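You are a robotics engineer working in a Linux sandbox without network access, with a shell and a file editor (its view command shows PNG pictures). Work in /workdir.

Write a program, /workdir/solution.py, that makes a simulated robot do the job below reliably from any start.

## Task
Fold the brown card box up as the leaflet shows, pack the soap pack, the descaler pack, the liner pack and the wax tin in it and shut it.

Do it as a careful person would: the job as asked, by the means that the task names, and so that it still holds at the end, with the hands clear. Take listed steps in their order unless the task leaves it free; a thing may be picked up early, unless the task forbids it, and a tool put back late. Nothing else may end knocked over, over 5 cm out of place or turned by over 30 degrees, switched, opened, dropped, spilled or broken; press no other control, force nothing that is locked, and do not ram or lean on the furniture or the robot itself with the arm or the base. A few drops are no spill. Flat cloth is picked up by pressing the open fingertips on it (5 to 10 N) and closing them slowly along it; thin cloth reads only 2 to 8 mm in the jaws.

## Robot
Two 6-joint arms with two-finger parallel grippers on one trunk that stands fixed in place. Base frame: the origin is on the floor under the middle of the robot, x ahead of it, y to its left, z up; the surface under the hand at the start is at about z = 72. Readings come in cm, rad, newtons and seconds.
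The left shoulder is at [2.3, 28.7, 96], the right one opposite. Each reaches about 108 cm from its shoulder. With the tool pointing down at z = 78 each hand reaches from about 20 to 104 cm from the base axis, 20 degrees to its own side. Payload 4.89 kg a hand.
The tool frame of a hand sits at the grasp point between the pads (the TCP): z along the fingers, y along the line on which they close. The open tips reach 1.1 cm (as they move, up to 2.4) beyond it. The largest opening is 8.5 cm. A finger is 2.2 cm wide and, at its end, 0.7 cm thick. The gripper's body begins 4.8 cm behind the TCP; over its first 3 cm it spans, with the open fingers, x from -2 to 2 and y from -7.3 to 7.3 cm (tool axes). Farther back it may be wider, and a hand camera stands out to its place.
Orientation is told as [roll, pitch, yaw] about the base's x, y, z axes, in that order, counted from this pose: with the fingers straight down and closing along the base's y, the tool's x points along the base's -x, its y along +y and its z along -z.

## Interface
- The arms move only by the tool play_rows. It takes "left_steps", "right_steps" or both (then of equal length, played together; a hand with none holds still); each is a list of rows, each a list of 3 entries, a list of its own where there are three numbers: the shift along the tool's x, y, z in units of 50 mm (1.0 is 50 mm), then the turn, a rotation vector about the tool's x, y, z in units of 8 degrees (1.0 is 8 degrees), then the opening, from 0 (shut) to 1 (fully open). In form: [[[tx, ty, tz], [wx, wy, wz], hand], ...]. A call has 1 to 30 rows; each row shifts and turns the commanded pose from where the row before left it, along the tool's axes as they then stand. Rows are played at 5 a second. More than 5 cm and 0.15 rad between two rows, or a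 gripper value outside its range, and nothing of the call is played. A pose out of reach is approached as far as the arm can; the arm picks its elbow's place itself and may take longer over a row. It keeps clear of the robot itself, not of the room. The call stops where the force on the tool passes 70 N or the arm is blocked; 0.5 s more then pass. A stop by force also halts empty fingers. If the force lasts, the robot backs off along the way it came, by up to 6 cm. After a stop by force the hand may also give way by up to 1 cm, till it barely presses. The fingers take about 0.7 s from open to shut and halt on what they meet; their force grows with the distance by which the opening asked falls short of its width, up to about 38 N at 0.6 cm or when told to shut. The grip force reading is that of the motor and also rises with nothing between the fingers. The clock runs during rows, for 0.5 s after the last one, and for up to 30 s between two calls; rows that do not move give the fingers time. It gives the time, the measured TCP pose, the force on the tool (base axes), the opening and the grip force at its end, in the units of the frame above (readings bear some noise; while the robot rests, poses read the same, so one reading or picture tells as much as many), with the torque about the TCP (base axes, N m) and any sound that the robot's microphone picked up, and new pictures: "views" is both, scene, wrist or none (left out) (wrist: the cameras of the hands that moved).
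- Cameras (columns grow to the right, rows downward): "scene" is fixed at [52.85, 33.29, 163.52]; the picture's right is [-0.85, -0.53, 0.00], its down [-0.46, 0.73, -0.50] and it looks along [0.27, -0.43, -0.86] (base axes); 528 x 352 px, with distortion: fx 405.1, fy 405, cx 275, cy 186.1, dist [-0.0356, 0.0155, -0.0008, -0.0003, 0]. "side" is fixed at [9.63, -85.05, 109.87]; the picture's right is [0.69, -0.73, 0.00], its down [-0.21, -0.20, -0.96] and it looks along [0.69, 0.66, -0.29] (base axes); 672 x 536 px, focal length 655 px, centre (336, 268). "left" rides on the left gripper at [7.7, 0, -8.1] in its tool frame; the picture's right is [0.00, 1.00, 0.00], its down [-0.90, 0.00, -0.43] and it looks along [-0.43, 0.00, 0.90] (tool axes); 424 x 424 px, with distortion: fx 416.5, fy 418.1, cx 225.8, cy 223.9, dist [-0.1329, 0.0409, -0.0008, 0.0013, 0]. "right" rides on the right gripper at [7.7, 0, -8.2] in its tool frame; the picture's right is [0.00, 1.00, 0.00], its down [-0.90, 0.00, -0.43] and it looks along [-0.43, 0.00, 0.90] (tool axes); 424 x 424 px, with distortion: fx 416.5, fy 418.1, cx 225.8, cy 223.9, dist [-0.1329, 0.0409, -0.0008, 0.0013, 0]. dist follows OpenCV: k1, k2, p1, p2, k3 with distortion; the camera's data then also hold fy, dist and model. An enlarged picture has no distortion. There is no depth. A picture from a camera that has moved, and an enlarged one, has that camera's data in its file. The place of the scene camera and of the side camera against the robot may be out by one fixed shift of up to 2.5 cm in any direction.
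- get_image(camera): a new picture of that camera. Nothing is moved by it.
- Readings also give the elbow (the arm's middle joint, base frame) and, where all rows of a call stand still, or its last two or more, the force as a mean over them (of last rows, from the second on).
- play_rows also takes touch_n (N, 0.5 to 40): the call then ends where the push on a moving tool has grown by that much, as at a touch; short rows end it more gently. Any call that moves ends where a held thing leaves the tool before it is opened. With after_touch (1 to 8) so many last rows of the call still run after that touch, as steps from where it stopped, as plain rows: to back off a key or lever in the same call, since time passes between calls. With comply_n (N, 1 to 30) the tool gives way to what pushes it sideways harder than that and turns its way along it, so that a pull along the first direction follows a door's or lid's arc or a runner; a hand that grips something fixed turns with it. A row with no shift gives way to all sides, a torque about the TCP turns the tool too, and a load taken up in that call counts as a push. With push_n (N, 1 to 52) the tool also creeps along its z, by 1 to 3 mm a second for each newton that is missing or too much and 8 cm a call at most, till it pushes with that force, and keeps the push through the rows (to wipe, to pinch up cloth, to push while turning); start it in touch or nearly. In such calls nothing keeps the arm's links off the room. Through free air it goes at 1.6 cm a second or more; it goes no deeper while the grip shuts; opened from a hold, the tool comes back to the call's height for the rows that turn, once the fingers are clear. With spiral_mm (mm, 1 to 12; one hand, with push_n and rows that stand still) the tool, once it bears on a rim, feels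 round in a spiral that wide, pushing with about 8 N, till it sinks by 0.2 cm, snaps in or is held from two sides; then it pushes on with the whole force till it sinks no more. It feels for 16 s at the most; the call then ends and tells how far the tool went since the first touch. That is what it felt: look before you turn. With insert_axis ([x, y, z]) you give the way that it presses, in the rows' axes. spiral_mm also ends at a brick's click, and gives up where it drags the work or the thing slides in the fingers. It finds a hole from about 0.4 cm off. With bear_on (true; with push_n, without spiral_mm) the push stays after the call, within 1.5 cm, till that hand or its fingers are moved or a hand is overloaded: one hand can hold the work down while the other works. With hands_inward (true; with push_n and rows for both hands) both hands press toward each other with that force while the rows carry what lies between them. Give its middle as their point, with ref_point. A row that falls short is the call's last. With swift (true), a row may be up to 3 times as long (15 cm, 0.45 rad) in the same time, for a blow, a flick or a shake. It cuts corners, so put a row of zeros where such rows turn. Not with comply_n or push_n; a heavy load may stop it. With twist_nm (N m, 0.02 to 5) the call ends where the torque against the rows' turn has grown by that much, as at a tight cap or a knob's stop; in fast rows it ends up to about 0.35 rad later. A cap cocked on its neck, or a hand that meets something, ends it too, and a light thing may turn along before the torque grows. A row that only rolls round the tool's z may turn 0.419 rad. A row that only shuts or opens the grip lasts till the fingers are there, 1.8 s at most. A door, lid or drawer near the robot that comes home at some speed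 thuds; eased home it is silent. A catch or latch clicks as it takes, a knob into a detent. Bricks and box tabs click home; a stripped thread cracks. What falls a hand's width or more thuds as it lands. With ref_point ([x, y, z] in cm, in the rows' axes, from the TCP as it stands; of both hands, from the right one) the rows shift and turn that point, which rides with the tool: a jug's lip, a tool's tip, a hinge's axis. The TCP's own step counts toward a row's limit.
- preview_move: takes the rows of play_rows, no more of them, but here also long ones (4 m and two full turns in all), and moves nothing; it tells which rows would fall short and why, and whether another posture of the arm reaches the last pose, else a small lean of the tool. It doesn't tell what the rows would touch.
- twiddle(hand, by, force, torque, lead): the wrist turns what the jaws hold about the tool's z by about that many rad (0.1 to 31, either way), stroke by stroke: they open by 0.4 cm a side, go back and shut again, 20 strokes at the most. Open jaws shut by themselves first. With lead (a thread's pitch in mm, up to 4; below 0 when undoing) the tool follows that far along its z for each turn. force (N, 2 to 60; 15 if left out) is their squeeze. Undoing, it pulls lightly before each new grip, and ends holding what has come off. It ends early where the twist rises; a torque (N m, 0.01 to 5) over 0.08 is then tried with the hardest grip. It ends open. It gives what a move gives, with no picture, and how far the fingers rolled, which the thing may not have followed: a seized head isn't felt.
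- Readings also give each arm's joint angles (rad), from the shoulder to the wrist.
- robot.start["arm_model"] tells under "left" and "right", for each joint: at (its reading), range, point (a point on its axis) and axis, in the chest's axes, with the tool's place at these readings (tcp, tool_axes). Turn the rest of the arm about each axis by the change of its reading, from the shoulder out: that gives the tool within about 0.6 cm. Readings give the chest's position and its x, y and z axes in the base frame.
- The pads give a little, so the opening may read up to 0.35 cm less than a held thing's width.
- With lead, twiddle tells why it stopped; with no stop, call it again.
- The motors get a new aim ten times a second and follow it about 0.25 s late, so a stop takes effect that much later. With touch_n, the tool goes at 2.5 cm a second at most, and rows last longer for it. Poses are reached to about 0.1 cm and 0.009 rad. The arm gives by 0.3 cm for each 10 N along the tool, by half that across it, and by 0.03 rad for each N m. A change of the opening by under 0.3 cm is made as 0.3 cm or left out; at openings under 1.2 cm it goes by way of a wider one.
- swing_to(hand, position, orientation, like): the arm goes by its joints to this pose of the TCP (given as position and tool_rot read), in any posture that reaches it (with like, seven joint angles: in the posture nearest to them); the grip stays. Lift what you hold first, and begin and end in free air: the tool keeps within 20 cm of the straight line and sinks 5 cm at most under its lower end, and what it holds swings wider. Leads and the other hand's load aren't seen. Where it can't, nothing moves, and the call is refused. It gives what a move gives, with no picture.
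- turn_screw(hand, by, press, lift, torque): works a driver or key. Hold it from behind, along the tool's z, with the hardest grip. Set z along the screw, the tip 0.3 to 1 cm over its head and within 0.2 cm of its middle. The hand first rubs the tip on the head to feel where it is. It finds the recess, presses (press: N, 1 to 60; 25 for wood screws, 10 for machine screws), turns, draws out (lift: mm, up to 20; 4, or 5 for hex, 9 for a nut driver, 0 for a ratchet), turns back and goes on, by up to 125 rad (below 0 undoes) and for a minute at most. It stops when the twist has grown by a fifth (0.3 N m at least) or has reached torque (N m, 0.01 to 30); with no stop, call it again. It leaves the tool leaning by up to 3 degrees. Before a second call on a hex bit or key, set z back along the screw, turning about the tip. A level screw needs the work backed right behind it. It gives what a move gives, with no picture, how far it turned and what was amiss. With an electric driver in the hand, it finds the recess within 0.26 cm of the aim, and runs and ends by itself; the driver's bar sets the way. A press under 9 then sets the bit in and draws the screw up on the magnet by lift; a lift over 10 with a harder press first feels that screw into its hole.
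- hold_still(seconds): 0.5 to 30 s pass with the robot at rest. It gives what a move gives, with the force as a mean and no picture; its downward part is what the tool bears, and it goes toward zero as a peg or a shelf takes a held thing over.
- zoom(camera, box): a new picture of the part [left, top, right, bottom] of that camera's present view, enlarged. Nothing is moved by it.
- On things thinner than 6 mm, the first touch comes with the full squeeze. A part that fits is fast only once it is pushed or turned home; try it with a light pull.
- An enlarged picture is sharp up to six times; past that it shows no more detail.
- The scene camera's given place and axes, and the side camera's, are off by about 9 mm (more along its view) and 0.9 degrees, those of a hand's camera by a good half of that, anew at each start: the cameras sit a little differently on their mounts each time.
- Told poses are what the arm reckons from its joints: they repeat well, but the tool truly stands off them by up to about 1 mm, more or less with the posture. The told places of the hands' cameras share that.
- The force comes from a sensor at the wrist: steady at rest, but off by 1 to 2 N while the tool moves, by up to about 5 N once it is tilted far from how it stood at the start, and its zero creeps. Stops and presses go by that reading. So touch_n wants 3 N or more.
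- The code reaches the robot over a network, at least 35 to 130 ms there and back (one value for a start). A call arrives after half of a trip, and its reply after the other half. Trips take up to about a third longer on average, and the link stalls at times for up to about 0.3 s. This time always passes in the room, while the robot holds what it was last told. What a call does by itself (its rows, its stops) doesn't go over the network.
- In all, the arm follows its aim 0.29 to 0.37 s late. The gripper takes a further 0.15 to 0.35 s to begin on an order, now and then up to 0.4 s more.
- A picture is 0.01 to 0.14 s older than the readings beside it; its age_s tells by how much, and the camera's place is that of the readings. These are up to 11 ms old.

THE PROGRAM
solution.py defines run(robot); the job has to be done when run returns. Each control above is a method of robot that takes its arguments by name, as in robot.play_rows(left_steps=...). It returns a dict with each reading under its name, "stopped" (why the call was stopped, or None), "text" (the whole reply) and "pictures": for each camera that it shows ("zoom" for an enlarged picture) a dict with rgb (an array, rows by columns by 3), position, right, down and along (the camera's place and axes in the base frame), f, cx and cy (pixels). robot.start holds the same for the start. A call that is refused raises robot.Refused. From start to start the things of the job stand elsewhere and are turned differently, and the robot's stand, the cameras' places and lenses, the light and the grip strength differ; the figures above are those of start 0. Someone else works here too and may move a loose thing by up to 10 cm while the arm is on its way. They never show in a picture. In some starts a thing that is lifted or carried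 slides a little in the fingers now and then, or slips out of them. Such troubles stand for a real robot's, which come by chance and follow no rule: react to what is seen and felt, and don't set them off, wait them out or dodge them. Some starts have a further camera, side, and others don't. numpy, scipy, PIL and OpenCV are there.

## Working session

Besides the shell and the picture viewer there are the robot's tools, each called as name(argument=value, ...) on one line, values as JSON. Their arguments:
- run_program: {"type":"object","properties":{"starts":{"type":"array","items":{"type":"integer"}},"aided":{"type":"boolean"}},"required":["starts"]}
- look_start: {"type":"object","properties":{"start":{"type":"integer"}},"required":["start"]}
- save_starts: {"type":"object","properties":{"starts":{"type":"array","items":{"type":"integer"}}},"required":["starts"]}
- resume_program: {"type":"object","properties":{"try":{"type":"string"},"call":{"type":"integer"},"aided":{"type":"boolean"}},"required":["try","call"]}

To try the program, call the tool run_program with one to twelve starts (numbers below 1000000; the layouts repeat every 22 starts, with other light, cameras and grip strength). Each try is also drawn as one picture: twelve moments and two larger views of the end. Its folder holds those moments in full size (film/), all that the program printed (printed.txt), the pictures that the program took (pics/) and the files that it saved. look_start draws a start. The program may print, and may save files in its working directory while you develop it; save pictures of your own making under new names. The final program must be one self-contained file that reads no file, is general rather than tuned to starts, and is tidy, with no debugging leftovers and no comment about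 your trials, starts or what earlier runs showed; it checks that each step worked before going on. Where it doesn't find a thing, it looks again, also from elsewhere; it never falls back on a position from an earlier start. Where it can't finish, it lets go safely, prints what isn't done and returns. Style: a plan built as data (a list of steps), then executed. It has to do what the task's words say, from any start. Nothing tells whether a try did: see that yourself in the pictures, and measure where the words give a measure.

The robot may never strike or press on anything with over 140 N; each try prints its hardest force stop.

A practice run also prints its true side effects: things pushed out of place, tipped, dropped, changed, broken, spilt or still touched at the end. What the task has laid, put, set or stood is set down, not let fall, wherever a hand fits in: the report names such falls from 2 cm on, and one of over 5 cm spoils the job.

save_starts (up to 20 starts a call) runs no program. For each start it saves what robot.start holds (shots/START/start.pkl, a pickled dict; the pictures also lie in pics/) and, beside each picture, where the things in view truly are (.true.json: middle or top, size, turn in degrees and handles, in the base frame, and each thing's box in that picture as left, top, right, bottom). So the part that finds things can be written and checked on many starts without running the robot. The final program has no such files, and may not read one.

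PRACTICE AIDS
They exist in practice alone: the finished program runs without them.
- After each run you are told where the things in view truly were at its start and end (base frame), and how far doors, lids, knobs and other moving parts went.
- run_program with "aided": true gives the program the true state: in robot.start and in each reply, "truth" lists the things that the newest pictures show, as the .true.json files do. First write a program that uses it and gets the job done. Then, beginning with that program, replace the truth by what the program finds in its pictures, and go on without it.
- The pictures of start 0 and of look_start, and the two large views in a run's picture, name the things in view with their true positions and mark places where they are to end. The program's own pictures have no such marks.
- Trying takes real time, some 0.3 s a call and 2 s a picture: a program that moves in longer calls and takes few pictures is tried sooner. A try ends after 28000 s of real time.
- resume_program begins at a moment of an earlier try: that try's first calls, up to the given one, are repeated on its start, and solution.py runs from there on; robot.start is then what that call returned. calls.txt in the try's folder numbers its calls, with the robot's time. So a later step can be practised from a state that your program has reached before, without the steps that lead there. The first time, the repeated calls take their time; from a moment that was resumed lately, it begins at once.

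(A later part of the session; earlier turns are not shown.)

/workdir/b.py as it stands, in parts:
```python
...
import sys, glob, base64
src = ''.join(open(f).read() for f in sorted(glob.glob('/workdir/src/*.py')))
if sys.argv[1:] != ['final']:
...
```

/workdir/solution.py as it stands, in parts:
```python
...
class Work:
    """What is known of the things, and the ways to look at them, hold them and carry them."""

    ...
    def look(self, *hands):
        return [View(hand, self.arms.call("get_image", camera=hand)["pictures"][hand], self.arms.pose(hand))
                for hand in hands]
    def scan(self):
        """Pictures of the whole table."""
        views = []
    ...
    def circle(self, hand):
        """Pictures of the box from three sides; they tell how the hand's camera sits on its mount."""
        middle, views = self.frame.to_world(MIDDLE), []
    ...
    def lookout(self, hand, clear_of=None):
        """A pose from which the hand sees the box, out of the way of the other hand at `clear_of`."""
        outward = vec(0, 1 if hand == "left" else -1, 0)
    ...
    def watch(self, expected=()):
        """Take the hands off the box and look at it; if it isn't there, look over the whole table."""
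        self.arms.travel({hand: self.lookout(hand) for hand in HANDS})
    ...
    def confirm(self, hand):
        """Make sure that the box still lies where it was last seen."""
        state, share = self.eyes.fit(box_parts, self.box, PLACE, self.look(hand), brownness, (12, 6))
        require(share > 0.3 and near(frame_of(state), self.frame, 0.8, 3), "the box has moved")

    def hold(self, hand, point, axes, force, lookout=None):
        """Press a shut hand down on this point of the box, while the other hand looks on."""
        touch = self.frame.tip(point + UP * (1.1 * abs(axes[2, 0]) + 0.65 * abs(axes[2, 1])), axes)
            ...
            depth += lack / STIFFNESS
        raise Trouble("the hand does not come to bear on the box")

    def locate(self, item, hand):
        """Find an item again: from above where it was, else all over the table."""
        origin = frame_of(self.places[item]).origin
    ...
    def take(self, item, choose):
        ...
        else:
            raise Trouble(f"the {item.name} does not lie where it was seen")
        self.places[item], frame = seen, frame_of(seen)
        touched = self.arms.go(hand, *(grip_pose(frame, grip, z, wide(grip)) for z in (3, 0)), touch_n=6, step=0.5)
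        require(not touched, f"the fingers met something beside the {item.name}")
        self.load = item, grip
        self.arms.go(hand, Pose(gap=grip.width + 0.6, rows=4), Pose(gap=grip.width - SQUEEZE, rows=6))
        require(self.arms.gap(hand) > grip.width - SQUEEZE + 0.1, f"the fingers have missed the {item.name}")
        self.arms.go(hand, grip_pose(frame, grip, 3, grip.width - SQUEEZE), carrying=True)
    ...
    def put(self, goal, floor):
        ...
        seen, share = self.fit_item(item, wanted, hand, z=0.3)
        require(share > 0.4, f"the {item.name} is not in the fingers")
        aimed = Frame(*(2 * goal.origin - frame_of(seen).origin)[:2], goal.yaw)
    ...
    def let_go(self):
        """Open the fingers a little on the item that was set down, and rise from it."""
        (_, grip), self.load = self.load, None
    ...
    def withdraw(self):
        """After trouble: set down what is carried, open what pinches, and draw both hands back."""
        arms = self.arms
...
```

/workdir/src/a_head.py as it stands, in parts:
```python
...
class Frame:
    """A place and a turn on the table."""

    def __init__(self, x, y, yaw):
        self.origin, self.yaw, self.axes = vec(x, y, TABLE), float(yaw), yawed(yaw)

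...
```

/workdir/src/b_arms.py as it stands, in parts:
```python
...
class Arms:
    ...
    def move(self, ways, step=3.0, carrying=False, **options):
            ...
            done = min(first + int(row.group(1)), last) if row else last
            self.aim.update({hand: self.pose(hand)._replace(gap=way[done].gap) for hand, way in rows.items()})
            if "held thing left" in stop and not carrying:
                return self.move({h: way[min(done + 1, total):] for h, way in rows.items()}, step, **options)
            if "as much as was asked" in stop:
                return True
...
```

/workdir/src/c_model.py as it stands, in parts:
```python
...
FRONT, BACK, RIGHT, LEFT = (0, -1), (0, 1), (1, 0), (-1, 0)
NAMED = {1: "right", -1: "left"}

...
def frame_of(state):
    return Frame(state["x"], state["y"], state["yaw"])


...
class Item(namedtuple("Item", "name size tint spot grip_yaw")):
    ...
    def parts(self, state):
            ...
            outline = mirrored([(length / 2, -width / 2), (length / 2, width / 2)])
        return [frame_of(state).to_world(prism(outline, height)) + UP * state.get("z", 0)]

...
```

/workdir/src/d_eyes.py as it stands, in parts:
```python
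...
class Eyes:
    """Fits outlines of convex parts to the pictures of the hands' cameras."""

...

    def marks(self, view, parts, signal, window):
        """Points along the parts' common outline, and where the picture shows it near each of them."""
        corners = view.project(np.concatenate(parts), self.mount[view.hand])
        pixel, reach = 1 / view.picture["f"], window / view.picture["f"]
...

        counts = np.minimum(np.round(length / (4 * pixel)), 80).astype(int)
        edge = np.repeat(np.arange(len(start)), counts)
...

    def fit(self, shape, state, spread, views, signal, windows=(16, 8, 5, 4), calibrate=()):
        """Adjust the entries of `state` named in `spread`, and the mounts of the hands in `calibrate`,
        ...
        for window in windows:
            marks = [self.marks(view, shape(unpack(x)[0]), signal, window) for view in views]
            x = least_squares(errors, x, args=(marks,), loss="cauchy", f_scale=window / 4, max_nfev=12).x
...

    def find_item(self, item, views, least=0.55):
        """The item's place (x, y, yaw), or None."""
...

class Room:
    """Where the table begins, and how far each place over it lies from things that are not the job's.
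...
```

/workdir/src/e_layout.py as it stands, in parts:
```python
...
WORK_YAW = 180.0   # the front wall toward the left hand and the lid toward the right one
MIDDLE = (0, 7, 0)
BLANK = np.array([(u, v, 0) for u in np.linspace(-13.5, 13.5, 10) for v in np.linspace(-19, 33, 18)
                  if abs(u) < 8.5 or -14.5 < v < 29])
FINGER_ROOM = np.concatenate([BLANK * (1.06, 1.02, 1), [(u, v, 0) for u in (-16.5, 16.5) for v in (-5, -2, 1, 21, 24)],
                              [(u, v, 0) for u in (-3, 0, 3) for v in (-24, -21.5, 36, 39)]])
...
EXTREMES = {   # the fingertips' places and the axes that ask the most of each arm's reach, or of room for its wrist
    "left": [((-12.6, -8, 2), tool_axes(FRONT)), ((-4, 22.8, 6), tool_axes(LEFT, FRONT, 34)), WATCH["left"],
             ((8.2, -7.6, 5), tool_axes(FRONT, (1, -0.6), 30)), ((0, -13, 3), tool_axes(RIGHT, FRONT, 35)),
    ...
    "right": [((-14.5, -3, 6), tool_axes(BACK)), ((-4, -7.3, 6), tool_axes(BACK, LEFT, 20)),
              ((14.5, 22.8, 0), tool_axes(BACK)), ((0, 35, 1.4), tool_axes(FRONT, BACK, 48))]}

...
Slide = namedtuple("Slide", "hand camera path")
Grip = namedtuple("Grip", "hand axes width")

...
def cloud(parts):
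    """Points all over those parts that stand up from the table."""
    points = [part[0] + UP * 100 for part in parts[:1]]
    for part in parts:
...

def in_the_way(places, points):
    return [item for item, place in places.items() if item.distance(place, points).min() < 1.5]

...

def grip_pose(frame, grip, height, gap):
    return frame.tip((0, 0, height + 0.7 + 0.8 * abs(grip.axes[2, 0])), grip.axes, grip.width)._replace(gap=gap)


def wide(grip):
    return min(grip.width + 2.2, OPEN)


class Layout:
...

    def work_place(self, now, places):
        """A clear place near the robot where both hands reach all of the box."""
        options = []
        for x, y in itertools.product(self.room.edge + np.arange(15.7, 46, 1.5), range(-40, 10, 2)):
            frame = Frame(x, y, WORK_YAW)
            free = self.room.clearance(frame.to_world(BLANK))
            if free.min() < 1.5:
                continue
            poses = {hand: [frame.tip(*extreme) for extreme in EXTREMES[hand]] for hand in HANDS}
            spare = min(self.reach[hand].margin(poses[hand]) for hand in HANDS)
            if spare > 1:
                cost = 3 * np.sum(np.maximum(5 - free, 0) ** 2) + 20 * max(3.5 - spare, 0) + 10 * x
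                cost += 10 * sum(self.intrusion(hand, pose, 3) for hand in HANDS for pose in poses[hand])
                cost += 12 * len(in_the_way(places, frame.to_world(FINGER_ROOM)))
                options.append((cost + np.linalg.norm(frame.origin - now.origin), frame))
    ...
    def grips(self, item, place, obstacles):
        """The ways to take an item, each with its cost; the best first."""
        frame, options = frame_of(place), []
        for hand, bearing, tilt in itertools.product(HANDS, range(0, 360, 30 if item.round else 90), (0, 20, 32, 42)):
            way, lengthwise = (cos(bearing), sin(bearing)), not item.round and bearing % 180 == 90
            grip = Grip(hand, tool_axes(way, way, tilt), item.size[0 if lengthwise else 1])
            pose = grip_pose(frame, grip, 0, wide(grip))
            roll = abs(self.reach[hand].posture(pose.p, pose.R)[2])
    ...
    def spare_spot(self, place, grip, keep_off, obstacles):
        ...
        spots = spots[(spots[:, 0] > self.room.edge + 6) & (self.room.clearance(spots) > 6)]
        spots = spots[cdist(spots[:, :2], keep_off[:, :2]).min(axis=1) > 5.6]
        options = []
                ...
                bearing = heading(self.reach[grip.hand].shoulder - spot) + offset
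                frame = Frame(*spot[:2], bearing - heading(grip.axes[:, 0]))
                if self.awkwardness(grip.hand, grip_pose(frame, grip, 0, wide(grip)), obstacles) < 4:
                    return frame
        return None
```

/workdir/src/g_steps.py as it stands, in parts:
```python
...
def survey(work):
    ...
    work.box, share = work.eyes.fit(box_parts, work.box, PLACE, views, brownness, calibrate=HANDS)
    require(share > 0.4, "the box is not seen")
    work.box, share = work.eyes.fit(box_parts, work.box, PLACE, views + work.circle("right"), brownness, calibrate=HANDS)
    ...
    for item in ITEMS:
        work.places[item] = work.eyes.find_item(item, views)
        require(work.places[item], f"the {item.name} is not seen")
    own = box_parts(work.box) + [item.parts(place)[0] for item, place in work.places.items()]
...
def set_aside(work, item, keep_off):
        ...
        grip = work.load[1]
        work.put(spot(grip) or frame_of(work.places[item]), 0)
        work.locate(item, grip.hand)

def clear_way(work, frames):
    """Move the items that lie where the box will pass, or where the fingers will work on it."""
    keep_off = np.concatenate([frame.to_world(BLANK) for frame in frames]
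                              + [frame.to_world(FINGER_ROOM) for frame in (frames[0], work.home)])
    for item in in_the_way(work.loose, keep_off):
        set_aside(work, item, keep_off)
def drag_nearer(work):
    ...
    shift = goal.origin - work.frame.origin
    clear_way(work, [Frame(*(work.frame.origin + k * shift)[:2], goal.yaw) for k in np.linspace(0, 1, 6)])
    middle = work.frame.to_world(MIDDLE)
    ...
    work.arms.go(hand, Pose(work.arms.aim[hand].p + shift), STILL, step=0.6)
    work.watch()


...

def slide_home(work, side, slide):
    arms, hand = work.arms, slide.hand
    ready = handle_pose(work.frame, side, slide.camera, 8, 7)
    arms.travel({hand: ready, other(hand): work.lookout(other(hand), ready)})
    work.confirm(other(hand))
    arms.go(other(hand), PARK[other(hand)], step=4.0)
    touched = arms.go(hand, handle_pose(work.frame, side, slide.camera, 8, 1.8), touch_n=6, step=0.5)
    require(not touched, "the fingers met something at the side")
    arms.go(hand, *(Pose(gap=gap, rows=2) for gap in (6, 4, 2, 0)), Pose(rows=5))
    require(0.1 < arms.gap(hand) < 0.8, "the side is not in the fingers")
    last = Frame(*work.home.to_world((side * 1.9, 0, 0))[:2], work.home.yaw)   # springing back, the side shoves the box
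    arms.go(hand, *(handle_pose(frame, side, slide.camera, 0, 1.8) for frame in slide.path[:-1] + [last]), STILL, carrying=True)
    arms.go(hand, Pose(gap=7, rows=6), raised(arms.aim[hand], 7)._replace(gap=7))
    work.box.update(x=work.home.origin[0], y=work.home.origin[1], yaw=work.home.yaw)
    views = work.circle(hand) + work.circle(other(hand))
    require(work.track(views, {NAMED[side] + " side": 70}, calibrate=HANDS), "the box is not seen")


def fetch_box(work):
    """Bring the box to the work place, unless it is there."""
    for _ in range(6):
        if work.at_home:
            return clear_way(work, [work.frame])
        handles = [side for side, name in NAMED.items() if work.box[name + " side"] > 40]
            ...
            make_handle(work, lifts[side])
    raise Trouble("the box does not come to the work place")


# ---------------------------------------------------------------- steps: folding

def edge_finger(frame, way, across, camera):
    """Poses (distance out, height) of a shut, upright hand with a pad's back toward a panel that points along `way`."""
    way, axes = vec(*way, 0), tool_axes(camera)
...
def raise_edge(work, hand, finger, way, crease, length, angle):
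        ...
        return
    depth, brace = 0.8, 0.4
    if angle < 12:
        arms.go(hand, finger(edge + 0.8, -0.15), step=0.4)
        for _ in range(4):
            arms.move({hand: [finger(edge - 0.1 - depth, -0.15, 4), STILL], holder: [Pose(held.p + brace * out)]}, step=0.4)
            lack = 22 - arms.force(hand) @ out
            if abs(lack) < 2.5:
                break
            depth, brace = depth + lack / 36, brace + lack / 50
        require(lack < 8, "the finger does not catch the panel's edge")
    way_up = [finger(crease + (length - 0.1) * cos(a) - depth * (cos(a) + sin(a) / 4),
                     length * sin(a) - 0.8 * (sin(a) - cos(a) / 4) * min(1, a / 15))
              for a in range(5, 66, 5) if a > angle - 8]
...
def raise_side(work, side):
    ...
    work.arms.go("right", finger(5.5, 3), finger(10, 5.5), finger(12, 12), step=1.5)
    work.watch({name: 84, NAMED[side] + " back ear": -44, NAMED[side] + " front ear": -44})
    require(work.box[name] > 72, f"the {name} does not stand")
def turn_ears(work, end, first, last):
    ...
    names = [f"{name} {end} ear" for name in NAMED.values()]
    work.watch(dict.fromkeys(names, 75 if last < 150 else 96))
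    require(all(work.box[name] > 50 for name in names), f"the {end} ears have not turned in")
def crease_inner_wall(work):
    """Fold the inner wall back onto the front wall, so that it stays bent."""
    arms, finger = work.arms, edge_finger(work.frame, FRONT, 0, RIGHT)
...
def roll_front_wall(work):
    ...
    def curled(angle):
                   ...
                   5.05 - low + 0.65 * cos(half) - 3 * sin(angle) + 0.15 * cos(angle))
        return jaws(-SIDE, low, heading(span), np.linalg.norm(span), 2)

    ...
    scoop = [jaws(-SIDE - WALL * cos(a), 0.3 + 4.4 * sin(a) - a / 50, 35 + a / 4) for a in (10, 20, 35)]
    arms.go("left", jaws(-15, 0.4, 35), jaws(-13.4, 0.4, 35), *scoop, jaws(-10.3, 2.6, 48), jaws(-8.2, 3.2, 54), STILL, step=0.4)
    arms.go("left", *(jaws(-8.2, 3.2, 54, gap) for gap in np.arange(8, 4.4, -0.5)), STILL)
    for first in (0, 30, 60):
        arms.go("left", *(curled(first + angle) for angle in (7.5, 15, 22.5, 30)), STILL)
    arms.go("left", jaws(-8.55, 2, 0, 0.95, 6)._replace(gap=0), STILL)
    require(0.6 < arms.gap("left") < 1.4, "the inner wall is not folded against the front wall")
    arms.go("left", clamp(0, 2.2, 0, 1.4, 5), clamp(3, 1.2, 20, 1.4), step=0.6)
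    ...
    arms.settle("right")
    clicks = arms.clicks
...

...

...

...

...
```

```bash
cd /workdir && cat >> offline.py <<'E'
import json,re
from PIL import Image
def load(f,gap=8.5):
    p=json.load(open(f[:-4]+'.json'));p['rgb']=np.array(Image.open(f).convert('RGB'))
    R=np.array([p['right'],p['down'],p['along']]).T@np.array([[0,1,0],[-.903,0,-.429],[-.429,0,.903]])
    return View(os.path.basename(f)[:-4].split('_')[1],p,Pose(p['position']-R@vec(7.7,0,-8.15),R,gap))
def pics(d):
    """call number -> picture file"""
    fs=[f for f in sorted(glob.glob(d+'/pics/*.png')) if '/000_' not in f]
    ns=[int(l.split()[0]) for l in open(d+'/log.txt') if re.match(r'\d+ image',l)]
    assert len(fs)==len(ns),(len(fs),len(ns)); return dict(zip(ns,fs))
def states(d): return {int(f.split('_')[-1][:-4]):f for f in sorted(glob.glob(d+'/state_*.pkl'),key=lambda f:int(f.split('_')[-1][:-4]))}
E
cat > /tmp/t2.py <<'E'
exec(open('/workdir/offline.py').read())
for s in map(int,sys.argv[1:]):
    d=f'/workdir/runs/045_start{s}'; P=pics(d); S=states(d); ks=list(S)
    L=open(d+'/log.txt').read().split('== raise the right')[0]
    n=int(re.findall(r'\[(\d+)\] seen',L)[-1]); circ=[load(P[k]) for k in sorted(P) if k<=n][-6:]
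    w0=state(S[18]); m0=dict(w0.eyes.mount)
    w=state(S[ks[2]]); box=dict(w.box); tb=dict(T['brown card box']); box.update(x=w.home.origin[0],y=w.home.origin[1],yaw=180)
    res={}
    for name in('survey','left'):
        w.eyes.mount=dict(m0)
        st,_=w.eyes.fit(box_parts,box,PLACE,circ,brownness,(16,8))
        bent={k:6 for k in PANELS if abs(st[k])>3}
        st,q=w.eyes.fit(box_parts,st,{**PLACE,**bent},circ,brownness,(10,6,4),['left'] if name=='left' else ())
        m=dict(w.eyes.mount); errs={h:[] for h in HANDS}
        for k in ks[3:8]:
            w2=state(S[k]); b=T['brown card box']; w2.eyes.mount=m
            st2={**w2.box,**{n:T[n]['now'] for n in PANELS if n in T and 'now' in T[n]}}
            for v in (load(P[c]) for c in (k-1,k) if c in P):
                r,_=w2.eyes.fit(box_parts,st2,PLACE,[v],brownness,(10,6,4)); errs[v.hand].append((r['x']-b['centre'][0],r['y']-b['centre'][1],wrap(r['yaw']-b['yaw'])))
        print(s,f'{name:7}q={q:.2f}',vec(st['x']-tb['centre'][0],st['y']-tb['centre'][1],wrap(st['yaw']-tb['yaw'])),*[f'{h[0]}{np.mean(errs[h],axis=0)}' for h in HANDS if errs[h]],flush=True)
E
(python3 /tmp/t2.py 0 1 2 3 5 7 > /tmp/o1 &  python3 /tmp/t2.py 8 9 14 15 17 20 > /tmp/o2; wait); cat /tmp/o1 /tmp/o2
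```

```text
0 survey q=0.95 [-0.15 -0.03  0.12] l[-0.09 -0.04  0.16] r[-0.13 -0.07  0.09]
0 left   q=0.96 [-0.15 -0.03  0.1 ] l[-0.14 -0.09  0.18] r[-0.13 -0.07  0.09]
1 survey q=0.96 [-0.1  -0.14 -0.52] l[ 0.02  0.12 -0.22] r[-0.03 -0.19 -0.22]
1 left   q=0.97 [-0.05 -0.14 -0.63] l[ 0.04 -0.02 -0.33] r[-0.03 -0.19 -0.22]
2 survey q=0.97 [ 0.09 -0.02 -0.03] l[-0.06 -0.    0.18] r[ 0.01 -0.07  0.15]
2 left   q=0.98 [ 0.09 -0.02 -0.05] l[-0.04  0.01  0.17] r[ 0.01 -0.07  0.15]
3 survey q=0.97 [-0.07 -0.13  0.16] l[-0.07 -0.07  0.24] r[ 0.03 -0.16  0.26]
3 left   q=0.98 [-0.06 -0.11  0.15] l[ 0.03 -0.06  0.25] r[ 0.03 -0.16  0.26]
5 survey q=0.95 [-0.02 -0.08 -0.28] l[ 0.02 -0.02 -0.06] r[ 0.04 -0.1  -0.04]
5 left   q=0.96 [-0.02 -0.08 -0.29] l[ 0.05 -0.07 -0.09] r[ 0.04 -0.1  -0.04]
7 survey q=0.98 [ 0.14 -0.15  0.02] l[-0.    0.05  0.03] r[ 0.08 -0.16  0.01]
7 left   q=0.98 [ 0.16 -0.14 -0.03] l[ 0.09 -0.   -0.08] r[ 0.08 -0.16  0.01]
8 survey q=0.92 [ 0.04 -0.09  0.16] l[-0.1  -0.27  0.15] r[ 0.03 -0.05  0.14]
8 left   q=0.97 [ 0.   -0.07  0.23] l[-0.12 -0.09  0.37] r[ 0.03 -0.05  0.14]
9 survey q=0.95 [ 0.07 -0.01 -0.28] l[-0.04 -0.21 -0.25] r[ 0.13 -0.14 -0.23]
9 left   q=0.95 [ 0.06 -0.   -0.29] l[ 0.04 -0.1  -0.4 ] r[ 0.13 -0.14 -0.23]
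14 survey q=0.96 [ 0.01 -0.16 -0.16] l[ 0.01 -0.08  0.06] r[ 0.   -0.24 -0.05]
14 left   q=0.97 [ 0.05 -0.19 -0.25] l[ 0.03 -0.23 -0.09] r[ 0.   -0.24 -0.05]
15 survey q=0.96 [ 0.07 -0.1   0.34] l[ 0.18 -0.03 -0.34] r[ 0.   -0.07 -0.32]
15 left   q=0.98 [ 0.07 -0.11  0.36] l[ 0.03 -0.12 -0.28] r[ 0.   -0.07 -0.32]
17 survey q=0.85 [ 0.27 -0.13 -0.19] l[-0.08 -0.24 -0.1 ] r[ 0.21 -0.15 -0.02]
17 left   q=0.97 [ 0.2  -0.07 -0.09] l[ 0.13 -0.   -0.09] r[ 0.21 -0.15 -0.02]
20 survey q=0.98 [-0.12  0.02  0.17] l[-0.2  -0.05  0.17] r[-0.1   0.07  0.18]
20 left   q=0.98 [-0.12  0.03  0.2 ] l[-0.2  -0.01  0.23] r[-0.1   0.07  0.18]
```

```bash
cd /workdir && cp -r src src_045 && python3 - <<'E'
import re
def sub(f, a, b, n=1):
    s=open('src/'+f).read(); assert s.count(a)>=1,(f,a); assert n==0 or s.count(a)==n,(f,a,s.count(a)); open('src/'+f,'w').write(s.replace(a,b))
# ---- head
sub('a_head.py','''    """A place and a turn on the table."""

    def __init__(self, x, y, yaw):
        self.origin, self.yaw, self.axes = vec(x, y, TABLE), float(yaw), yawed(yaw)''','''    """A place and a turn on the table, or at a height above it."""

    def __init__(self, x, y, yaw, z=0.0):
        self.origin, self.yaw, self.axes = vec(x, y, TABLE + z), float(yaw), yawed(yaw)''')
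# ---- arms
sub('b_arms.py','''            self.aim.update({hand: self.pose(hand)._replace(gap=way[done].gap) for hand, way in rows.items()})
            if "held thing left" in stop and not carrying:
                return self.move({h: way[min(done + 1, total):] for h, way in rows.items()}, step, **options)
''','''            if reply["stopped"]:   # a stop slackens the hand at rest, too
                rows = {hand: rows.get(hand, [self.aim[hand]] * (total + 1)) for hand in HANDS}
            self.aim.update({hand: self.pose(hand)._replace(gap=way[done].gap) for hand, way in rows.items()})
            if "held thing left" in stop and not carrying:
                return self.move({h: way[min(done + 1, total):] for h, way in rows.items()}, step, **options)
''')
# ---- model
sub('c_model.py','''    return Frame(state["x"], state["y"], state["yaw"])
''','''    return Frame(state["x"], state["y"], state["yaw"], state.get("z", 0))


def place_at(point, yaw, z=0.0):
    return dict(x=point[0], y=point[1], yaw=yaw, z=z)
''')
sub('c_model.py''','''to_world(prism(outline, height)) + UP * state.get("z", 0)]''','''to_world(prism(outline, height))]''')
# ---- eyes
sub('d_eyes.py','''    def marks(self, view, parts, signal, window):
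        """Points along the parts' common outline, and where the picture shows it near each of them."""
        corners''','''    def marks(self, view, parts, beside, signal, window):
        """Points along the parts' common outline, clear of the parts `beside` them,
        and where the picture shows the outline near each point."""
        own, parts = sum(map(len, parts)), [*parts, *beside]
        corners''')
sub('d_eyes.py','''        counts = np.minimum(np.round(length / (4 * pixel)), 80).astype(int)''','''        counts = np.minimum(np.round(length / (4 * pixel)), 80).astype(int) * (start < own)''')
sub('d_eyes.py','''signal, windows=(16, 8, 5, 4), calibrate=()):''','''signal, windows=(16, 8, 5, 4), calibrate=(), beside=()):''')
sub('d_eyes.py','''self.marks(view, shape(unpack(x)[0]), signal, window)''','''self.marks(view, shape(unpack(x)[0]), beside, signal, window)''')
s=open('src/d_eyes.py').read()
a=s.index('    def find_item('); b=s.index('class Room')
s=s[:a]+'''    def fit_item(self, item, place, views, beside, windows, **spread):
        spread = dict(x=1.2, y=1.2, **spread) if item.round else dict(x=1.2, y=1.2, yaw=12, **spread)
        return self.fit(item.parts, place, spread, views, foreignness, windows, beside=beside)

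    def find_item(self, item, views, beside):
        """The item's place, on the table or else on top of another item; or None."""
        for floor in (0.0, 2.0):
            grid, tried, found = table_grid(0.4, floor + item.size[2] - 0.5), [], []
            for view in views:
                tint = np.nan_to_num(self.colour_at(view, grid)[..., :2])
                coloured = tint @ unit(item.tint) > np.maximum(0.45, 0.93 * np.linalg.norm(tint, axis=-1))
                labels = ndimage.label(coloured, np.ones((3, 3)))[0]
                areas = np.bincount(labels.ravel()) * 0.4 ** 2
                for label in np.flatnonzero((areas > 3) & (areas < 55)):
                    middle, sides, yaw = cv2.minAreaRect(np.float32(grid[labels == label][:, :2]))
                    borne = not floor or any(np.hypot(*(part.mean(axis=0)[:2] - middle)) < 6 for part in beside)
                    if borne and all(np.hypot(*np.subtract(middle, other)) > 0.6 for other in tried):
                        tried.append(middle)
                        guess = place_at(middle, yaw + 90 * (sides[1] > sides[0]), floor)
                        found.append(self.fit_item(item, guess, views, beside, (11, 8, 6, 5)))
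            place, share = max(found, key=lambda result: result[1], default=(None, 0))
            if share > 0.55:
                return place
        return None


'''+s[b:]
open('src/d_eyes.py','w').write(s)
# ---- layout
sub('e_layout.py','((-4, 22.8, 6), tool_axes(LEFT, FRONT, 34))','((-4, WING, 6), tool_axes(LEFT, FRONT, 34))')
sub('e_layout.py','((14.5, 22.8, 0), tool_axes(BACK))','((14.5, WING, 0), tool_axes(BACK))')
sub('e_layout.py','''MIDDLE = (0, 7, 0)
''','''MIDDLE = (0, 7, 0)
WING = 20.2        # where along the lid its wings are folded
LOW = 1.2          # the height at which things are carried over bare table
''')
sub('e_layout.py','for v in (-5, -2, 1, 21, 24)]','for v in (-5, -2, 1, 19, 22)]')
sub('e_layout.py','''Grip = namedtuple("Grip", "hand axes width")''','''Grip = namedtuple("Grip", "hand axes width offset", defaults=((0, 0, 0),))''')
sub('e_layout.py','part[0] + UP * 100','part[0] - UP * 100')
sub('e_layout.py','''def in_the_way(places, points):
    return [item for item, place in places.items() if item.distance(place, points).min() < 1.5]''','''def in_the_way(places, points, room=2.0):
    return [item for item, place in places.items() if item.distance(place, points).min() < room]''')
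sub('e_layout.py','''def grip_pose(frame, grip, height, gap):
    return frame.tip((0, 0, height + 0.7 + 0.8 * abs(grip.axes[2, 0])), grip.axes, grip.width)._replace(gap=gap)


def wide(grip):
    return min(grip.width + 2.2, OPEN)
''','''def grip_pose(place, grip, slack, lift=0.0):
    """The pose that holds an item at this place, with the fingers `slack` wider than the item."""
    point = grip.offset + UP * (lift + 0.7 + 0.8 * abs(grip.axes[2, 0]))
    return frame_of(place).tip(point, grip.axes, grip.width)._replace(gap=min(grip.width + slack, OPEN))
''')
sub('e_layout.py','''LOW = 1.2 ''','''WIDE = 2.2         # how much wider than a thing the fingers come down round it
LOW = 1.2 ''')
sub('e_layout.py','''    def work_place(self, now, places):''','''    def spare_reach(self, frame):
        """The least reach to spare in all the work on a box that lies here."""
        return min(self.reach[hand].margin(frame.tip(*extreme) for extreme in EXTREMES[hand]) for hand in HANDS)

    def work_place(self, now, places):''')
sub('e_layout.py','''            if free.min() < 1.5:
                continue
            poses = {hand: [frame.tip(*extreme) for extreme in EXTREMES[hand]] for hand in HANDS}
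            spare = min(self.reach[hand].margin(poses[hand]) for hand in HANDS)
            if spare > 1:
                cost = 3 * np.sum(np.maximum(5 - free, 0) ** 2) + 20 * max(3.5 - spare, 0) + 10 * x
                cost += 10 * sum(self.intrusion(hand, pose, 3) for hand in HANDS for pose in poses[hand])
''','''            if free.min() > 1.5 and (spare := self.spare_reach(frame)) > 2:
                cost = 3 * np.sum(np.maximum(5 - free, 0) ** 2) + 30 * max(4.5 - spare, 0) + 10 * x
                cost += 10 * sum(self.intrusion(hand, frame.tip(*pose), 3) for hand in HANDS for pose in EXTREMES[hand])
''')
sub('e_layout.py','''        frame, options = frame_of(place), []
        for hand, bearing, tilt''','''        options = []
        for hand, bearing, tilt''')
sub('e_layout.py','''pose = grip_pose(frame, grip, 0, wide(grip))''','''pose = grip_pose(place, grip, WIDE)''')
sub('e_layout.py','min(axis=1) > 5.6]','min(axis=1) > 6.2]')
sub('e_layout.py','''                frame = Frame(*spot[:2], bearing - heading(grip.axes[:, 0]))
                if self.awkwardness(grip.hand, grip_pose(frame, grip, 0, wide(grip)), obstacles) < 4:
                    return frame
        return None
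''','''                goal = place_at(spot, bearing - heading(grip.axes[:, 0]))
                if self.awkwardness(grip.hand, grip_pose(goal, grip, WIDE), obstacles) < 4:
                    return goal
        return None

    def headroom(self, item, place, grip, obstacles, wanted):
        """How high an item has to be carried at this place, for it and the hand to clear everything."""
        pose = grip_pose(place, grip, 0)
        middles, radii = self.reach[grip.hand].balls(pose)
        over = cdist(middles[:, :2], obstacles[:, :2]) < radii[:, None] + 0.6
        lifts = (obstacles[:, 2] - (middles[:, 2] - radii)[:, None])[over]
        tops = obstacles[item.distance(place, obstacles) < 1.0, 2] - TABLE
        height = np.max(np.concatenate([lifts, tops]) + 0.7, initial=LOW)
        if self.room.clearance([frame_of(place).origin])[0] < wanted or self.intrusion(grip.hand, raised(pose, height), 0) > 0:
            return 12.0
        return height

    def route(self, item, grip, start, goal, obstacles):
        """The places through which to carry an item: as low as what lies between allows, and but briefly high."""
        reach, (a, b) = self.reach[grip.hand], (frame_of(place).origin[:2] for place in (start, goal))
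        first, last = (np.degrees(reach.split(*grip_pose(place, grip, 0)[:2])[3]) for place in (start, goal))
        wanted = min(5.5, *self.room.clearance([frame_of(place).origin for place in (start, goal)])) - 0.5
        best, least = None, np.inf
        for offset in sorted(itertools.product(range(-18, 19, 6), repeat=2), key=np.linalg.norm):
            via = (a + b) / 2 + offset
            legs = [np.linspace(p, q, 2 + int(np.linalg.norm(q - p) / 1.5)) for p, q in ((a, via), (via, b))]
            spots = np.concatenate([legs[0], legs[1][1:]])
            yaws = start["yaw"] + np.linspace(0, last - first, len(spots))
            places = [place_at(spot, yaw) for spot, yaw in zip(spots, yaws)]
            if len(spots) > least or via[0] < min(self.room.edge + 6, a[0], b[0]):
                continue
            if best and reach.margin(grip_pose(place, grip, 0) for place in places) < 1:
                continue
            heights = ndimage.maximum_filter1d([self.headroom(item, p, grip, obstacles, wanted) for p in places], 3)
            cost = np.sum(1 + 1.5 * (heights > LOW + 0.5) + 6 * (heights > 4.5) + 6 * (heights > 7))
            if cost < least:
                knots = {0, len(legs[0]) - 1, len(spots) - 1}
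                knots |= {k + side for k in np.flatnonzero(abs(np.diff(heights)) > 0.05) for side in (0, 1)}
                best, least = [{**places[k], "z": heights[k]} for k in sorted(knots)], cost
        return best
''')
E
cat > src/f_work.py <<'E'
# ---------------------------------------------------------------- looking, holding and carrying

SCAN = ((50, 22, 32, -12), (60, 0, 32, -12), (60, 0, -5, -56), (50, 22, -5, -56))   # x, tilt and each hand's y
PARK = {"left": Pose(vec(42, 40, TABLE + 40), DOWN), "right": Pose(vec(42, -52, TABLE + 40), DOWN)}
PLACE = dict(x=1.5, y=1.5, yaw=4)
MAIN_CREASES = [name for name in PANELS if not name.endswith(("base", "top", "tab", "ear"))]
STIFFNESS = 21.0   # the push for each cm by which a hand is told to go into a thing
SQUEEZE = 0.3
CLOSE_UP, FAR_OFF = (24, 14, 8, 6), (8, 5, 4)   # how many pixels from its expected place an item's outline is sought


def near(a, b, length, angle=180):
    return np.linalg.norm((a.origin - b.origin)[:2]) < length and abs(wrap(a.yaw - b.yaw)) <= angle


class Work:
    """What is known of the things, and the ways to look at them, hold them and carry them."""

    def __init__(self, robot):
        self.arms, self.eyes = Arms(robot), Eyes()
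        self.box = dict.fromkeys(PANELS, 0.0)
        self.places, self.packed = {}, []
        self.layout = self.home = self.load = None

    @property
    def frame(self):
        return frame_of(self.box)

    @property
    def at_home(self):
        return self.home is not None and near(self.frame, self.home, 3, 10) and self.layout.spare_reach(self.frame) > 0.3

    @property
    def loose(self):
        return {item: place for item, place in self.places.items() if item not in self.packed and not self.inside(item)}

    def inside(self, item):
        """Whether the item lies within the box's walls and under their rim."""
        u, v, z = self.frame.to_local(item.parts(self.places[item])[0]).T
        return self.box["front wall"] > 80 and max(abs(u).max(), abs(v - 0.3).max()) < 8.4 and z.max() < WALL

    def beside(self, item):
        return [other.parts(place)[0] for other, place in self.places.items() if other != item]

    def obstacles(self, item):
        return cloud(box_parts(self.box) + self.beside(item))

    def look(self, *hands):
        return [View(hand, self.arms.call("get_image", camera=hand)["pictures"][hand], self.arms.pose(hand))
                for hand in hands]

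    def scan(self):
        """Pictures of the whole table."""
        views = []
        for x, tilt, *ys in SCAN:
            axes = tool_axes((-1, 0), (1, 0), tilt)
            self.arms.travel({hand: Pose(vec(x, y, TABLE + 48), axes, OPEN) for hand, y in zip(HANDS, ys)})
            views += self.look(*HANDS)
        return views

    def circle(self, hand):
        """Pictures of the box from three sides; they tell how the hand's camera sits on its mount."""
        middle, views = self.frame.to_world(MIDDLE), []
        for offset in (-100, 0, 100):
            way = yawed(heading(self.arms.reach[hand].shoulder - middle) + offset)[:, 0]
            pose = self.arms.nearest(hand, Pose(middle + 12 * way + 40 * UP, tool_axes(way), OPEN))
            self.arms.travel({hand: pose, other(hand): PARK[other(hand)]})
            views += self.look(hand)
        return views

    def lookout(self, hand, clear_of=None):
        """A pose from which the hand sees the box, out of the way of the other hand at `clear_of`."""
        outward = vec(0, 1 if hand == "left" else -1, 0)
        pose = Pose(self.frame.to_world(MIDDLE) + (-14, 0, 45) + 14 * outward, DOWN, OPEN)
        if self.at_home:
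            pose = self.frame.tip(*WATCH[hand], OPEN)
        for length in range(0, 30, 4):
            tried = self.arms.nearest(hand, pose._replace(p=pose.p + length * outward))
            if not clear_of or min(room_between(self.arms.reach[hand].balls(tried), self.arms.reach[other(hand)].balls(q))
                                   for q in (clear_of, self.arms.above(other(hand), clear_of))) > 4:
                break
        return tried

    def track(self, views, expected, calibrate=()):
        """Follow the box's place in these pictures, and the creases that are `expected` to have come
        to new angles. Tells whether the box was seen."""
        state = {**self.box, **expected}
        for search in (False, True):
            if search:
                state = self.eyes.search_box(state, views)
            state, _ = self.eyes.fit(box_parts, state, PLACE, views, brownness, (16, 8))
            for name in expected:
                state[name] = self.eyes.search_angle(state, name, range(-60, 121, 12), views)
            bent = {name: 6 for name in PANELS if name in expected or abs(state[name]) > 3}
            state, share = self.eyes.fit(box_parts, state, {**PLACE, **bent}, views, brownness, (10, 6, 4), calibrate)
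            if share > 0.5:
                self.box.update({name: state[name] for name in (*PLACE, *expected)})
                return True
        return False

    def watch(self, expected=(), **poses):
        """Take the hands off the box and look at it; if it isn't there, look over the whole table."""
        self.arms.travel({hand: poses.get(hand) or self.lookout(hand) for hand in HANDS})
        views, expected = self.look(*HANDS), dict(expected)
        require(self.track(views, expected) or self.track(views := self.scan(), expected), "the box is not seen")
        return views

    def review(self):
        """Look anew at the box's creases and at all the loose things."""
        self.watch({name: self.box[name] for name in MAIN_CREASES})
        unpacked = [item for item in ITEMS if item not in self.packed]
        views = self.scan() if unpacked else []
        for item in unpacked:
            self.places[item] = self.eyes.find_item(item, views, self.beside(item)) or self.places[item]

    def confirm(self, hand):
        """Make sure that the box still lies where it was last seen."""
        state, share = self.eyes.fit(box_parts, self.box, PLACE, self.look(hand), brownness, (12, 6))
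        require(share > 0.3 and near(frame_of(state), self.frame, 0.8, 3), "the box has moved")

    def hold(self, hand, point, axes, force, lookout=None):
        """Press a shut hand down on this point of the box, while the other hand looks on."""
        touch = self.frame.tip(point + UP * (1.1 * abs(axes[2, 0]) + 0.65 * abs(axes[2, 1])), axes)
        self.arms.travel({hand: raised(touch, 1.2), other(hand): lookout or self.lookout(other(hand), touch)})
        self.confirm(other(hand))
        depth = 0.85 * force / STIFFNESS
        for _ in range(4):
            self.arms.go(hand, raised(touch, -depth), STILL, step=0.4)
            lack = force - self.arms.force(hand)[2]
            if abs(lack) < 4:
                return
            depth += lack / STIFFNESS
        raise Trouble("the hand does not come to bear on the box")

    def locate(self, item, hand):
        """Find an item again: from above where it was, else all over the table."""
        origin, beside = frame_of(self.places[item]).origin, self.beside(item)
        way = unit((self.arms.reach[hand].shoulder - origin) * (1, 1, 0))
        pose = self.arms.nearest(hand, Pose(origin + 11 * way + 32 * UP, tool_axes(way), OPEN))
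        self.arms.travel({hand: pose, other(hand): PARK[other(hand)]})
        place = self.eyes.find_item(item, self.look(hand), beside) or self.eyes.find_item(item, self.scan(), beside)
        require(place, f"the {item.name} is not seen")
        self.places[item] = place

    def holding(self):
        grip = self.load[1]
        return self.arms.gap(grip.hand) > grip.width - SQUEEZE + 0.11

    def take(self, item, choose):
        """Grip an item as `choose` tells for its place, after a look from close above.
        Tells whether there was such a grip."""
        for _ in range(4):
            place, grip = self.places[item], choose()
            if not grip:
                return False
            hand = grip.hand
            self.arms.travel({hand: grip_pose(place, grip, WIDE, 4), other(hand): PARK[other(hand)]})
            seen, share = self.eyes.fit_item(item, place, self.look(hand), self.beside(item), CLOSE_UP)
            if share > 0.5 and near(frame_of(seen), frame_of(place), 1.5, 15):
                break
            self.locate(item, hand)
        else:
            raise Trouble(f"the {item.name} does not lie where it was seen")
        self.places[item] = seen
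        touched = self.arms.go(hand, *(grip_pose(seen, grip, WIDE, z) for z in (3, 0)), touch_n=6, step=0.5)
        require(not touched, f"the fingers met something beside the {item.name}")
        self.load = item, grip
        self.arms.go(hand, Pose(gap=grip.width + 0.6, rows=4), Pose(gap=grip.width - SQUEEZE, rows=6))
        require(self.holding(), f"the fingers have missed the {item.name}")
        return True

    def carry(self, grip, places):
        self.arms.go(grip.hand, *(grip_pose(place, grip, -SQUEEZE) for place in places), STILL, carrying=True, step=3.2)
        self.arms.settle(grip.hand)

    def put(self, goal, boxed=False):
        """Carry the held item low to the goal and set it down. Before that, or before the box's wall,
        see how it sits in the fingers and that the box is still there."""
        item, grip = self.load
        route = self.layout.route(item, grip, self.places[item], goal, self.obstacles(item))
        pause = max((k for k, place in enumerate(route) if place["z"] < 4 and not near(frame_of(place), self.frame, SIDE)),
                    default=0)
        self.carry(grip, route[:pause + 1])
        if boxed:
            watcher = other(grip.hand)
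            self.arms.travel({watcher: self.lookout(watcher, self.arms.aim[grip.hand])})
            self.confirm(watcher)
            self.arms.travel({watcher: PARK[watcher]})
        seen, share = self.eyes.fit_item(item, route[pause], self.look(grip.hand), self.beside(item), CLOSE_UP, z=0.3)
        require(share > 0.4 and self.holding(), f"the {item.name} is not in the fingers")
        grip = grip._replace(offset=frame_of(route[pause]).to_local(frame_of(seen).origin) * (-1, -1, 0))
        self.carry(grip, route[pause:] + [{**goal, "z": min(route[-1]["z"], 3.4)}])
        self.arms.go(grip.hand, grip_pose(goal, grip, -SQUEEZE, -0.4), touch_n=4, step=0.4, carrying=True)
        borne = self.arms.pose(grip.hand).p[2] - grip_pose(goal, grip, 0).p[2] > 1.2
        self.places[item] = {**goal, "z": goal["z"] + 2 * borne}
        self.let_go()

    def let_go(self):
        """Open the fingers a little on the item that was set down, and rise from it."""
        (_, grip), self.load = self.load, None
        aim = self.arms.aim[grip.hand]._replace(gap=grip.width + 0.6)
        self.arms.go(grip.hand, aim._replace(rows=6), raised(aim, 3)._replace(rows=3), raised(aim, 7))

    def withdraw(self):
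        """After trouble: set down what is carried, open what pinches, and draw both hands back."""
        arms = self.arms
        if self.load:
            hand = self.load[1].hand
            aim = arms.aim[hand]
            if self.holding():
                arms.go(hand, raised(aim, TABLE + 0.3 + tip_reach(aim.gap) - aim.p[2]), touch_n=4, step=0.4)
            return self.let_go()
        for hand in HANDS:
            aim, now = arms.aim[hand], arms.pose(hand)
            if now.p[2] < TABLE + 18:
                gap = min(now.gap + 4, OPEN) if 0.15 < now.gap < 4.5 else aim.gap
                eased = now._replace(R=aim.R, gap=gap, rows=6)
                arms.go(hand, eased, Pose(eased.p - 7 * aim.R[:, 2]), step=1.5)


E
python3 - <<'E'
def sub(f, a, b, n=1):
    s=open('/workdir/src/'+f).read(); assert s.count(a)>=1,(f,a); assert n==0 or s.count(a)==n,(f,a,s.count(a)); open('/workdir/src/'+f,'w').write(s.replace(a,b))
g='g_steps.py'
sub(g,'''        work.places[item] = work.eyes.find_item(item, views)
        require(work.places[item], f"the {item.name} is not seen")''','''        place = work.eyes.find_item(item, views, work.beside(item))
        require(place, f"the {item.name} is not seen")
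        work.places[item] = place''')
sub(g,'''        work.put(spot(grip) or frame_of(work.places[item]), 0)''','''        work.put(spot(grip) or work.places[item])''')
sub(g,'''def clear_way(work, frames):''','''def clear_way(work, frames, room=2.0):''')
sub(g,'''in_the_way(work.loose, keep_off):''','''in_the_way(work.loose, keep_off, room):''')
sub(g,'''for frame in (frames[0], work.home)])''','''for frame in (frames[0], frames[-1])])''')
sub(g,'''    clear_way(work, [Frame(*(work.frame.origin + k * shift)[:2], goal.yaw) for k in np.linspace(0, 1, 6)])''','''    clear_way(work, [Frame(*(work.frame.origin + k * shift)[:2], goal.yaw) for k in np.linspace(0, 1, 6)] + [work.home])''')
sub(g,'''            return clear_way(work, [work.frame])''','''            return clear_way(work, [work.frame], 0.8)''')
s=open('/workdir/src/'+g).read()
a=s.index('def slide_home'); b=s.index('def fetch_box')
s=s[:a]+'''def slide_home(work, side, slide):
    """Pinch a raised side and slide the box by it. A side that leans out shoves the box as it is let go."""
    arms, hand, name = work.arms, slide.hand, NAMED[side] + " side"
    leaning = work.box[name] < 72
    gap, height, shove = (8, 1.8, 1.3) if leaning else (4, 3.0, 0)
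    ready = handle_pose(work.frame, side, slide.camera, gap, 7)
    arms.travel({hand: ready, other(hand): work.lookout(other(hand), ready)})
    work.confirm(other(hand))
    arms.go(other(hand), PARK[other(hand)], step=4.0)
    touched = arms.go(hand, handle_pose(work.frame, side, slide.camera, gap, height), touch_n=6, step=0.5)
    require(not touched, "the fingers met something at the side")
    arms.go(hand, *(Pose(gap=narrower, rows=2) for narrower in range(gap - 2, -1, -2)), Pose(rows=5))
    require(0.1 < arms.gap(hand) < 0.8, "the side is not in the fingers")
    path = slide.path[:-1] + [Frame(*work.home.to_world((side * shove, 0, 0))[:2], work.home.yaw)]
    arms.go(hand, *(handle_pose(frame, side, slide.camera, 0, height) for frame in path), STILL, carrying=True)
    arms.go(hand, Pose(gap=gap - 1, rows=6), raised(arms.aim[hand], 7)._replace(gap=gap - 1))
    work.box.update(x=work.home.origin[0], y=work.home.origin[1], yaw=work.home.yaw)
    work.watch({name: work.box[name]})


'''+s[b:]
s=s.replace('''    raise Trouble("the box does not come to the work place")
''','''    raise Trouble("the box does not come to the work place")


def size_up(work):
    """Bring the left hand's camera into agreement with the right one's."""
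    require(work.track(work.watch() + work.circle("left"), {}, calibrate=["left"]), "the box is not seen")
''')
a=s.index('def inside('); b=s.index('def lid_point')
s=s[:a]+'''def pack(work, item):
    """Take an item with an upright hand and set it on its spot in the box."""
    spot = work.frame.to_world((*item.spot, 0))
    astray = np.linalg.norm((frame_of(work.places[item]).origin - spot)[:2]) > 1
    if not work.inside(item) or (astray and packing_grip(work, item)):
        if not packing_grip(work, item):
            set_aside(work, item, work.frame.to_world(FINGER_ROOM))
        require(work.take(item, lambda: packing_grip(work, item)), f"no hand reaches the {item.name}")
        grip = work.load[1]
        goals = [place_at(spot, work.frame.yaw + item.grip_yaw + half - heading(grip.axes[:, 1]), CARD) for half in (0, 180)]
        rolls = [abs(work.arms.reach[grip.hand].posture(*grip_pose(goal, grip, 0)[:2])[2]) for goal in goals]
        work.put(goals[np.argmin(rolls)], boxed=True)
        seen, share = work.eyes.fit_item(item, work.places[item], work.watch(), work.beside(item), FAR_OFF)
        require(share > 0.4, f"the {item.name} is not seen on its spot")
        work.places[item] = seen
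        require(work.inside(item), f"the {item.name} does not lie in the box")
    work.packed.append(item)


'''+s[b:]
open('/workdir/src/'+g,'w').write(s)
sub(g,'''    depth, brace = 0.8, 0.4
    if angle < 12:
        arms.go(hand, finger(edge + 0.8, -0.15), step=0.4)
        for _ in range(4):
            arms.move({hand: [finger(edge - 0.1 - depth, -0.15, 4), STILL], holder: [Pose(held.p + brace * out)]}, step=0.4)
            lack = 22 - arms.force(hand) @ out
            if abs(lack) < 2.5:
                break
''','''    depth, brace = 0.8, 0.4
    if angle < 12:
        # A push from the shoulder's side digs the fingertip into the table; one from the far side lifts it.
        far = out @ unit((arms.aim[hand].p - arms.reach[hand].shoulder) * (1, 1, 0))
        arms.go(hand, *(finger(edge + away, -0.02 - 0.12 * far) for away in (0.8, -0.2)), step=0.4)
        for _ in range(4):
            arms.move({hand: [finger(edge - 0.1 - depth, -0.28 - 0.14 * far, 3), STILL],
                       holder: [Pose(held.p + brace * out)]}, step=0.4)
            lack = 22 - arms.force(hand) @ out
            if -7 < lack < 2.5:
                break
''')
sub(g,'''    work.watch({name: 84, NAMED[side] + " back ear": -44, NAMED[side] + " front ear": -44})''','''    work.watch({name: 83, NAMED[side] + " back ear": -35, NAMED[side] + " front ear": -35})''')
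sub(g,'''    work.watch(dict.fromkeys(names, 75 if last < 150 else 96))''','''    work.watch(dict.fromkeys(names, 75 if last < 150 else 93))''')
# roll
sub(g,'''        return jaws(-SIDE, low, heading(span), np.linalg.norm(span), 2)''','''        return jaws(-8.8, low, heading(span), np.linalg.norm(span), 2)''')
sub(g,'''    arms.go("left", jaws(-15, 0.4, 35), jaws(-13.4, 0.4, 35), *scoop, jaws(-10.3, 2.6, 48), jaws(-8.2, 3.2, 54), STILL, step=0.4)
    arms.go("left", *(jaws(-8.2, 3.2, 54, gap) for gap in np.arange(8, 4.4, -0.5)), STILL)
    for first in (0, 30, 60):
        arms.go("left", *(curled(first + angle) for angle in (7.5, 15, 22.5, 30)), STILL)
    arms.go("left", jaws(-8.55, 2, 0, 0.95, 6)._replace(gap=0), STILL)
''','''    held = arms.pose("right").p
    arms.go("left", jaws(-15, 0.4, 35), jaws(-13.4, 0.4, 35), *scoop, jaws(-10.3, 2.6, 48), STILL, step=0.4)
    frame = Frame(*(frame.origin + arms.pose("right").p - held)[:2], frame.yaw)   # the scoop may have shoved the box
    arms.go("left", *(jaws(-8.6, 3.2, 54, gap) for gap in np.arange(OPEN, 4.4, -0.5)), STILL, step=0.4)
    for first in (0, 30, 60):
        arms.go("left", *(curled(first + angle) for angle in (7.5, 15, 22.5, 30)), STILL)
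    arms.go("left", jaws(-8.7, 2, 0, 0.95, 6)._replace(gap=0), STILL)
''')
sub(g,'''    clicks = arms.clicks
    arms.move({"right": [thumb(4.9), STILL], "left": [Pose(gap=1.02)]}, step=0.3)
    for z in np.arange(4.5, 1.5, -0.35):
        if arms.clicks >= clicks + 2 or np.linalg.norm(arms.force("right")) > 60:
            break
        arms.go("right", thumb(z), STILL)
    for gap in (1.5, 0, 1.5, 0):
        if arms.clicks < clicks + 2:
            arms.go("left", Pose(gap=gap, rows=6))
''','''    arms.move({"right": [thumb(4.9), STILL], "left": [Pose(gap=0.9)]}, step=0.3)
    for z in np.arange(4.5, 1.5, -0.35):
        if arms.clicks < TABS and np.linalg.norm(arms.force("right")) < 54:
            arms.go("right", thumb(z), STILL)
    for gap in (1.5, 0) * 4:
        if arms.clicks < TABS:
            arms.go("left", Pose(gap=gap, rows=6))
''')
sub(g,'''    work.watch({"front wall": 90, "wall top": 81, "inner wall": 98, "left front ear": 90, "right front ear": 90})
    require(arms.clicks > clicks and work.box["front wall"] > 80, "the tabs have not clicked into their slots")''','''    require(arms.clicks >= TABS, "the tabs have not clicked into their slots")
    work.box.update({"wall top": 84, "inner wall": 95, "left front ear": 90, "right front ear": 90})
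    work.watch({"front wall": 90, "left side": 89, "right side": 89})
    require(work.box["front wall"] > 80, "the front wall does not stand")''')
sub('c_model.py','''NAMED = {''','''TABS = 2
NAMED = {''')
sub(g,'edge_finger(work.frame, (side, 0), 22.8, BACK)','edge_finger(work.frame, (side, 0), WING, BACK)')
sub(g,'(-4 * side, 22.8, CARD)','(-4 * side, WING, CARD)')
sub(g,'work.watch({name: 97})','work.watch({name: 100})')
sub(g,'''    work.watch({"back wall": 28})
    require(work.box["back wall"] > 12''','''    work.watch({"back wall": 20})
    require(work.box["back wall"] > 9''')
sub(g,'''    work.box["flap"] = 88
    work.watch({"back wall": 89, "lid": 92})
    require(work.box["back wall"] + work.box["lid"] > 176''','''    work.box["flap"] = 86
    work.watch({"back wall": 88, "lid": 93}, right=frame.tip((0, 27, 24), tool_axes(BACK, BACK, 28), OPEN))
    require(work.box["back wall"] + work.box["lid"] > 176''')
sub(g,'''    *(Step(f"raise the {name} side"''','''    Step("size the box up with both hands' cameras", size_up),
    *(Step(f"raise the {name} side"''')
sub(g,'''                work.watch()
                fetch_box(work)''','''                work.review()
                fetch_box(work)''')
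sub(g,'TRIES = 3','TRIES = 4')
E
./b.py && python3 -m pyflakes solution.py 2>/dev/null | head
```

```text
(no output)
```

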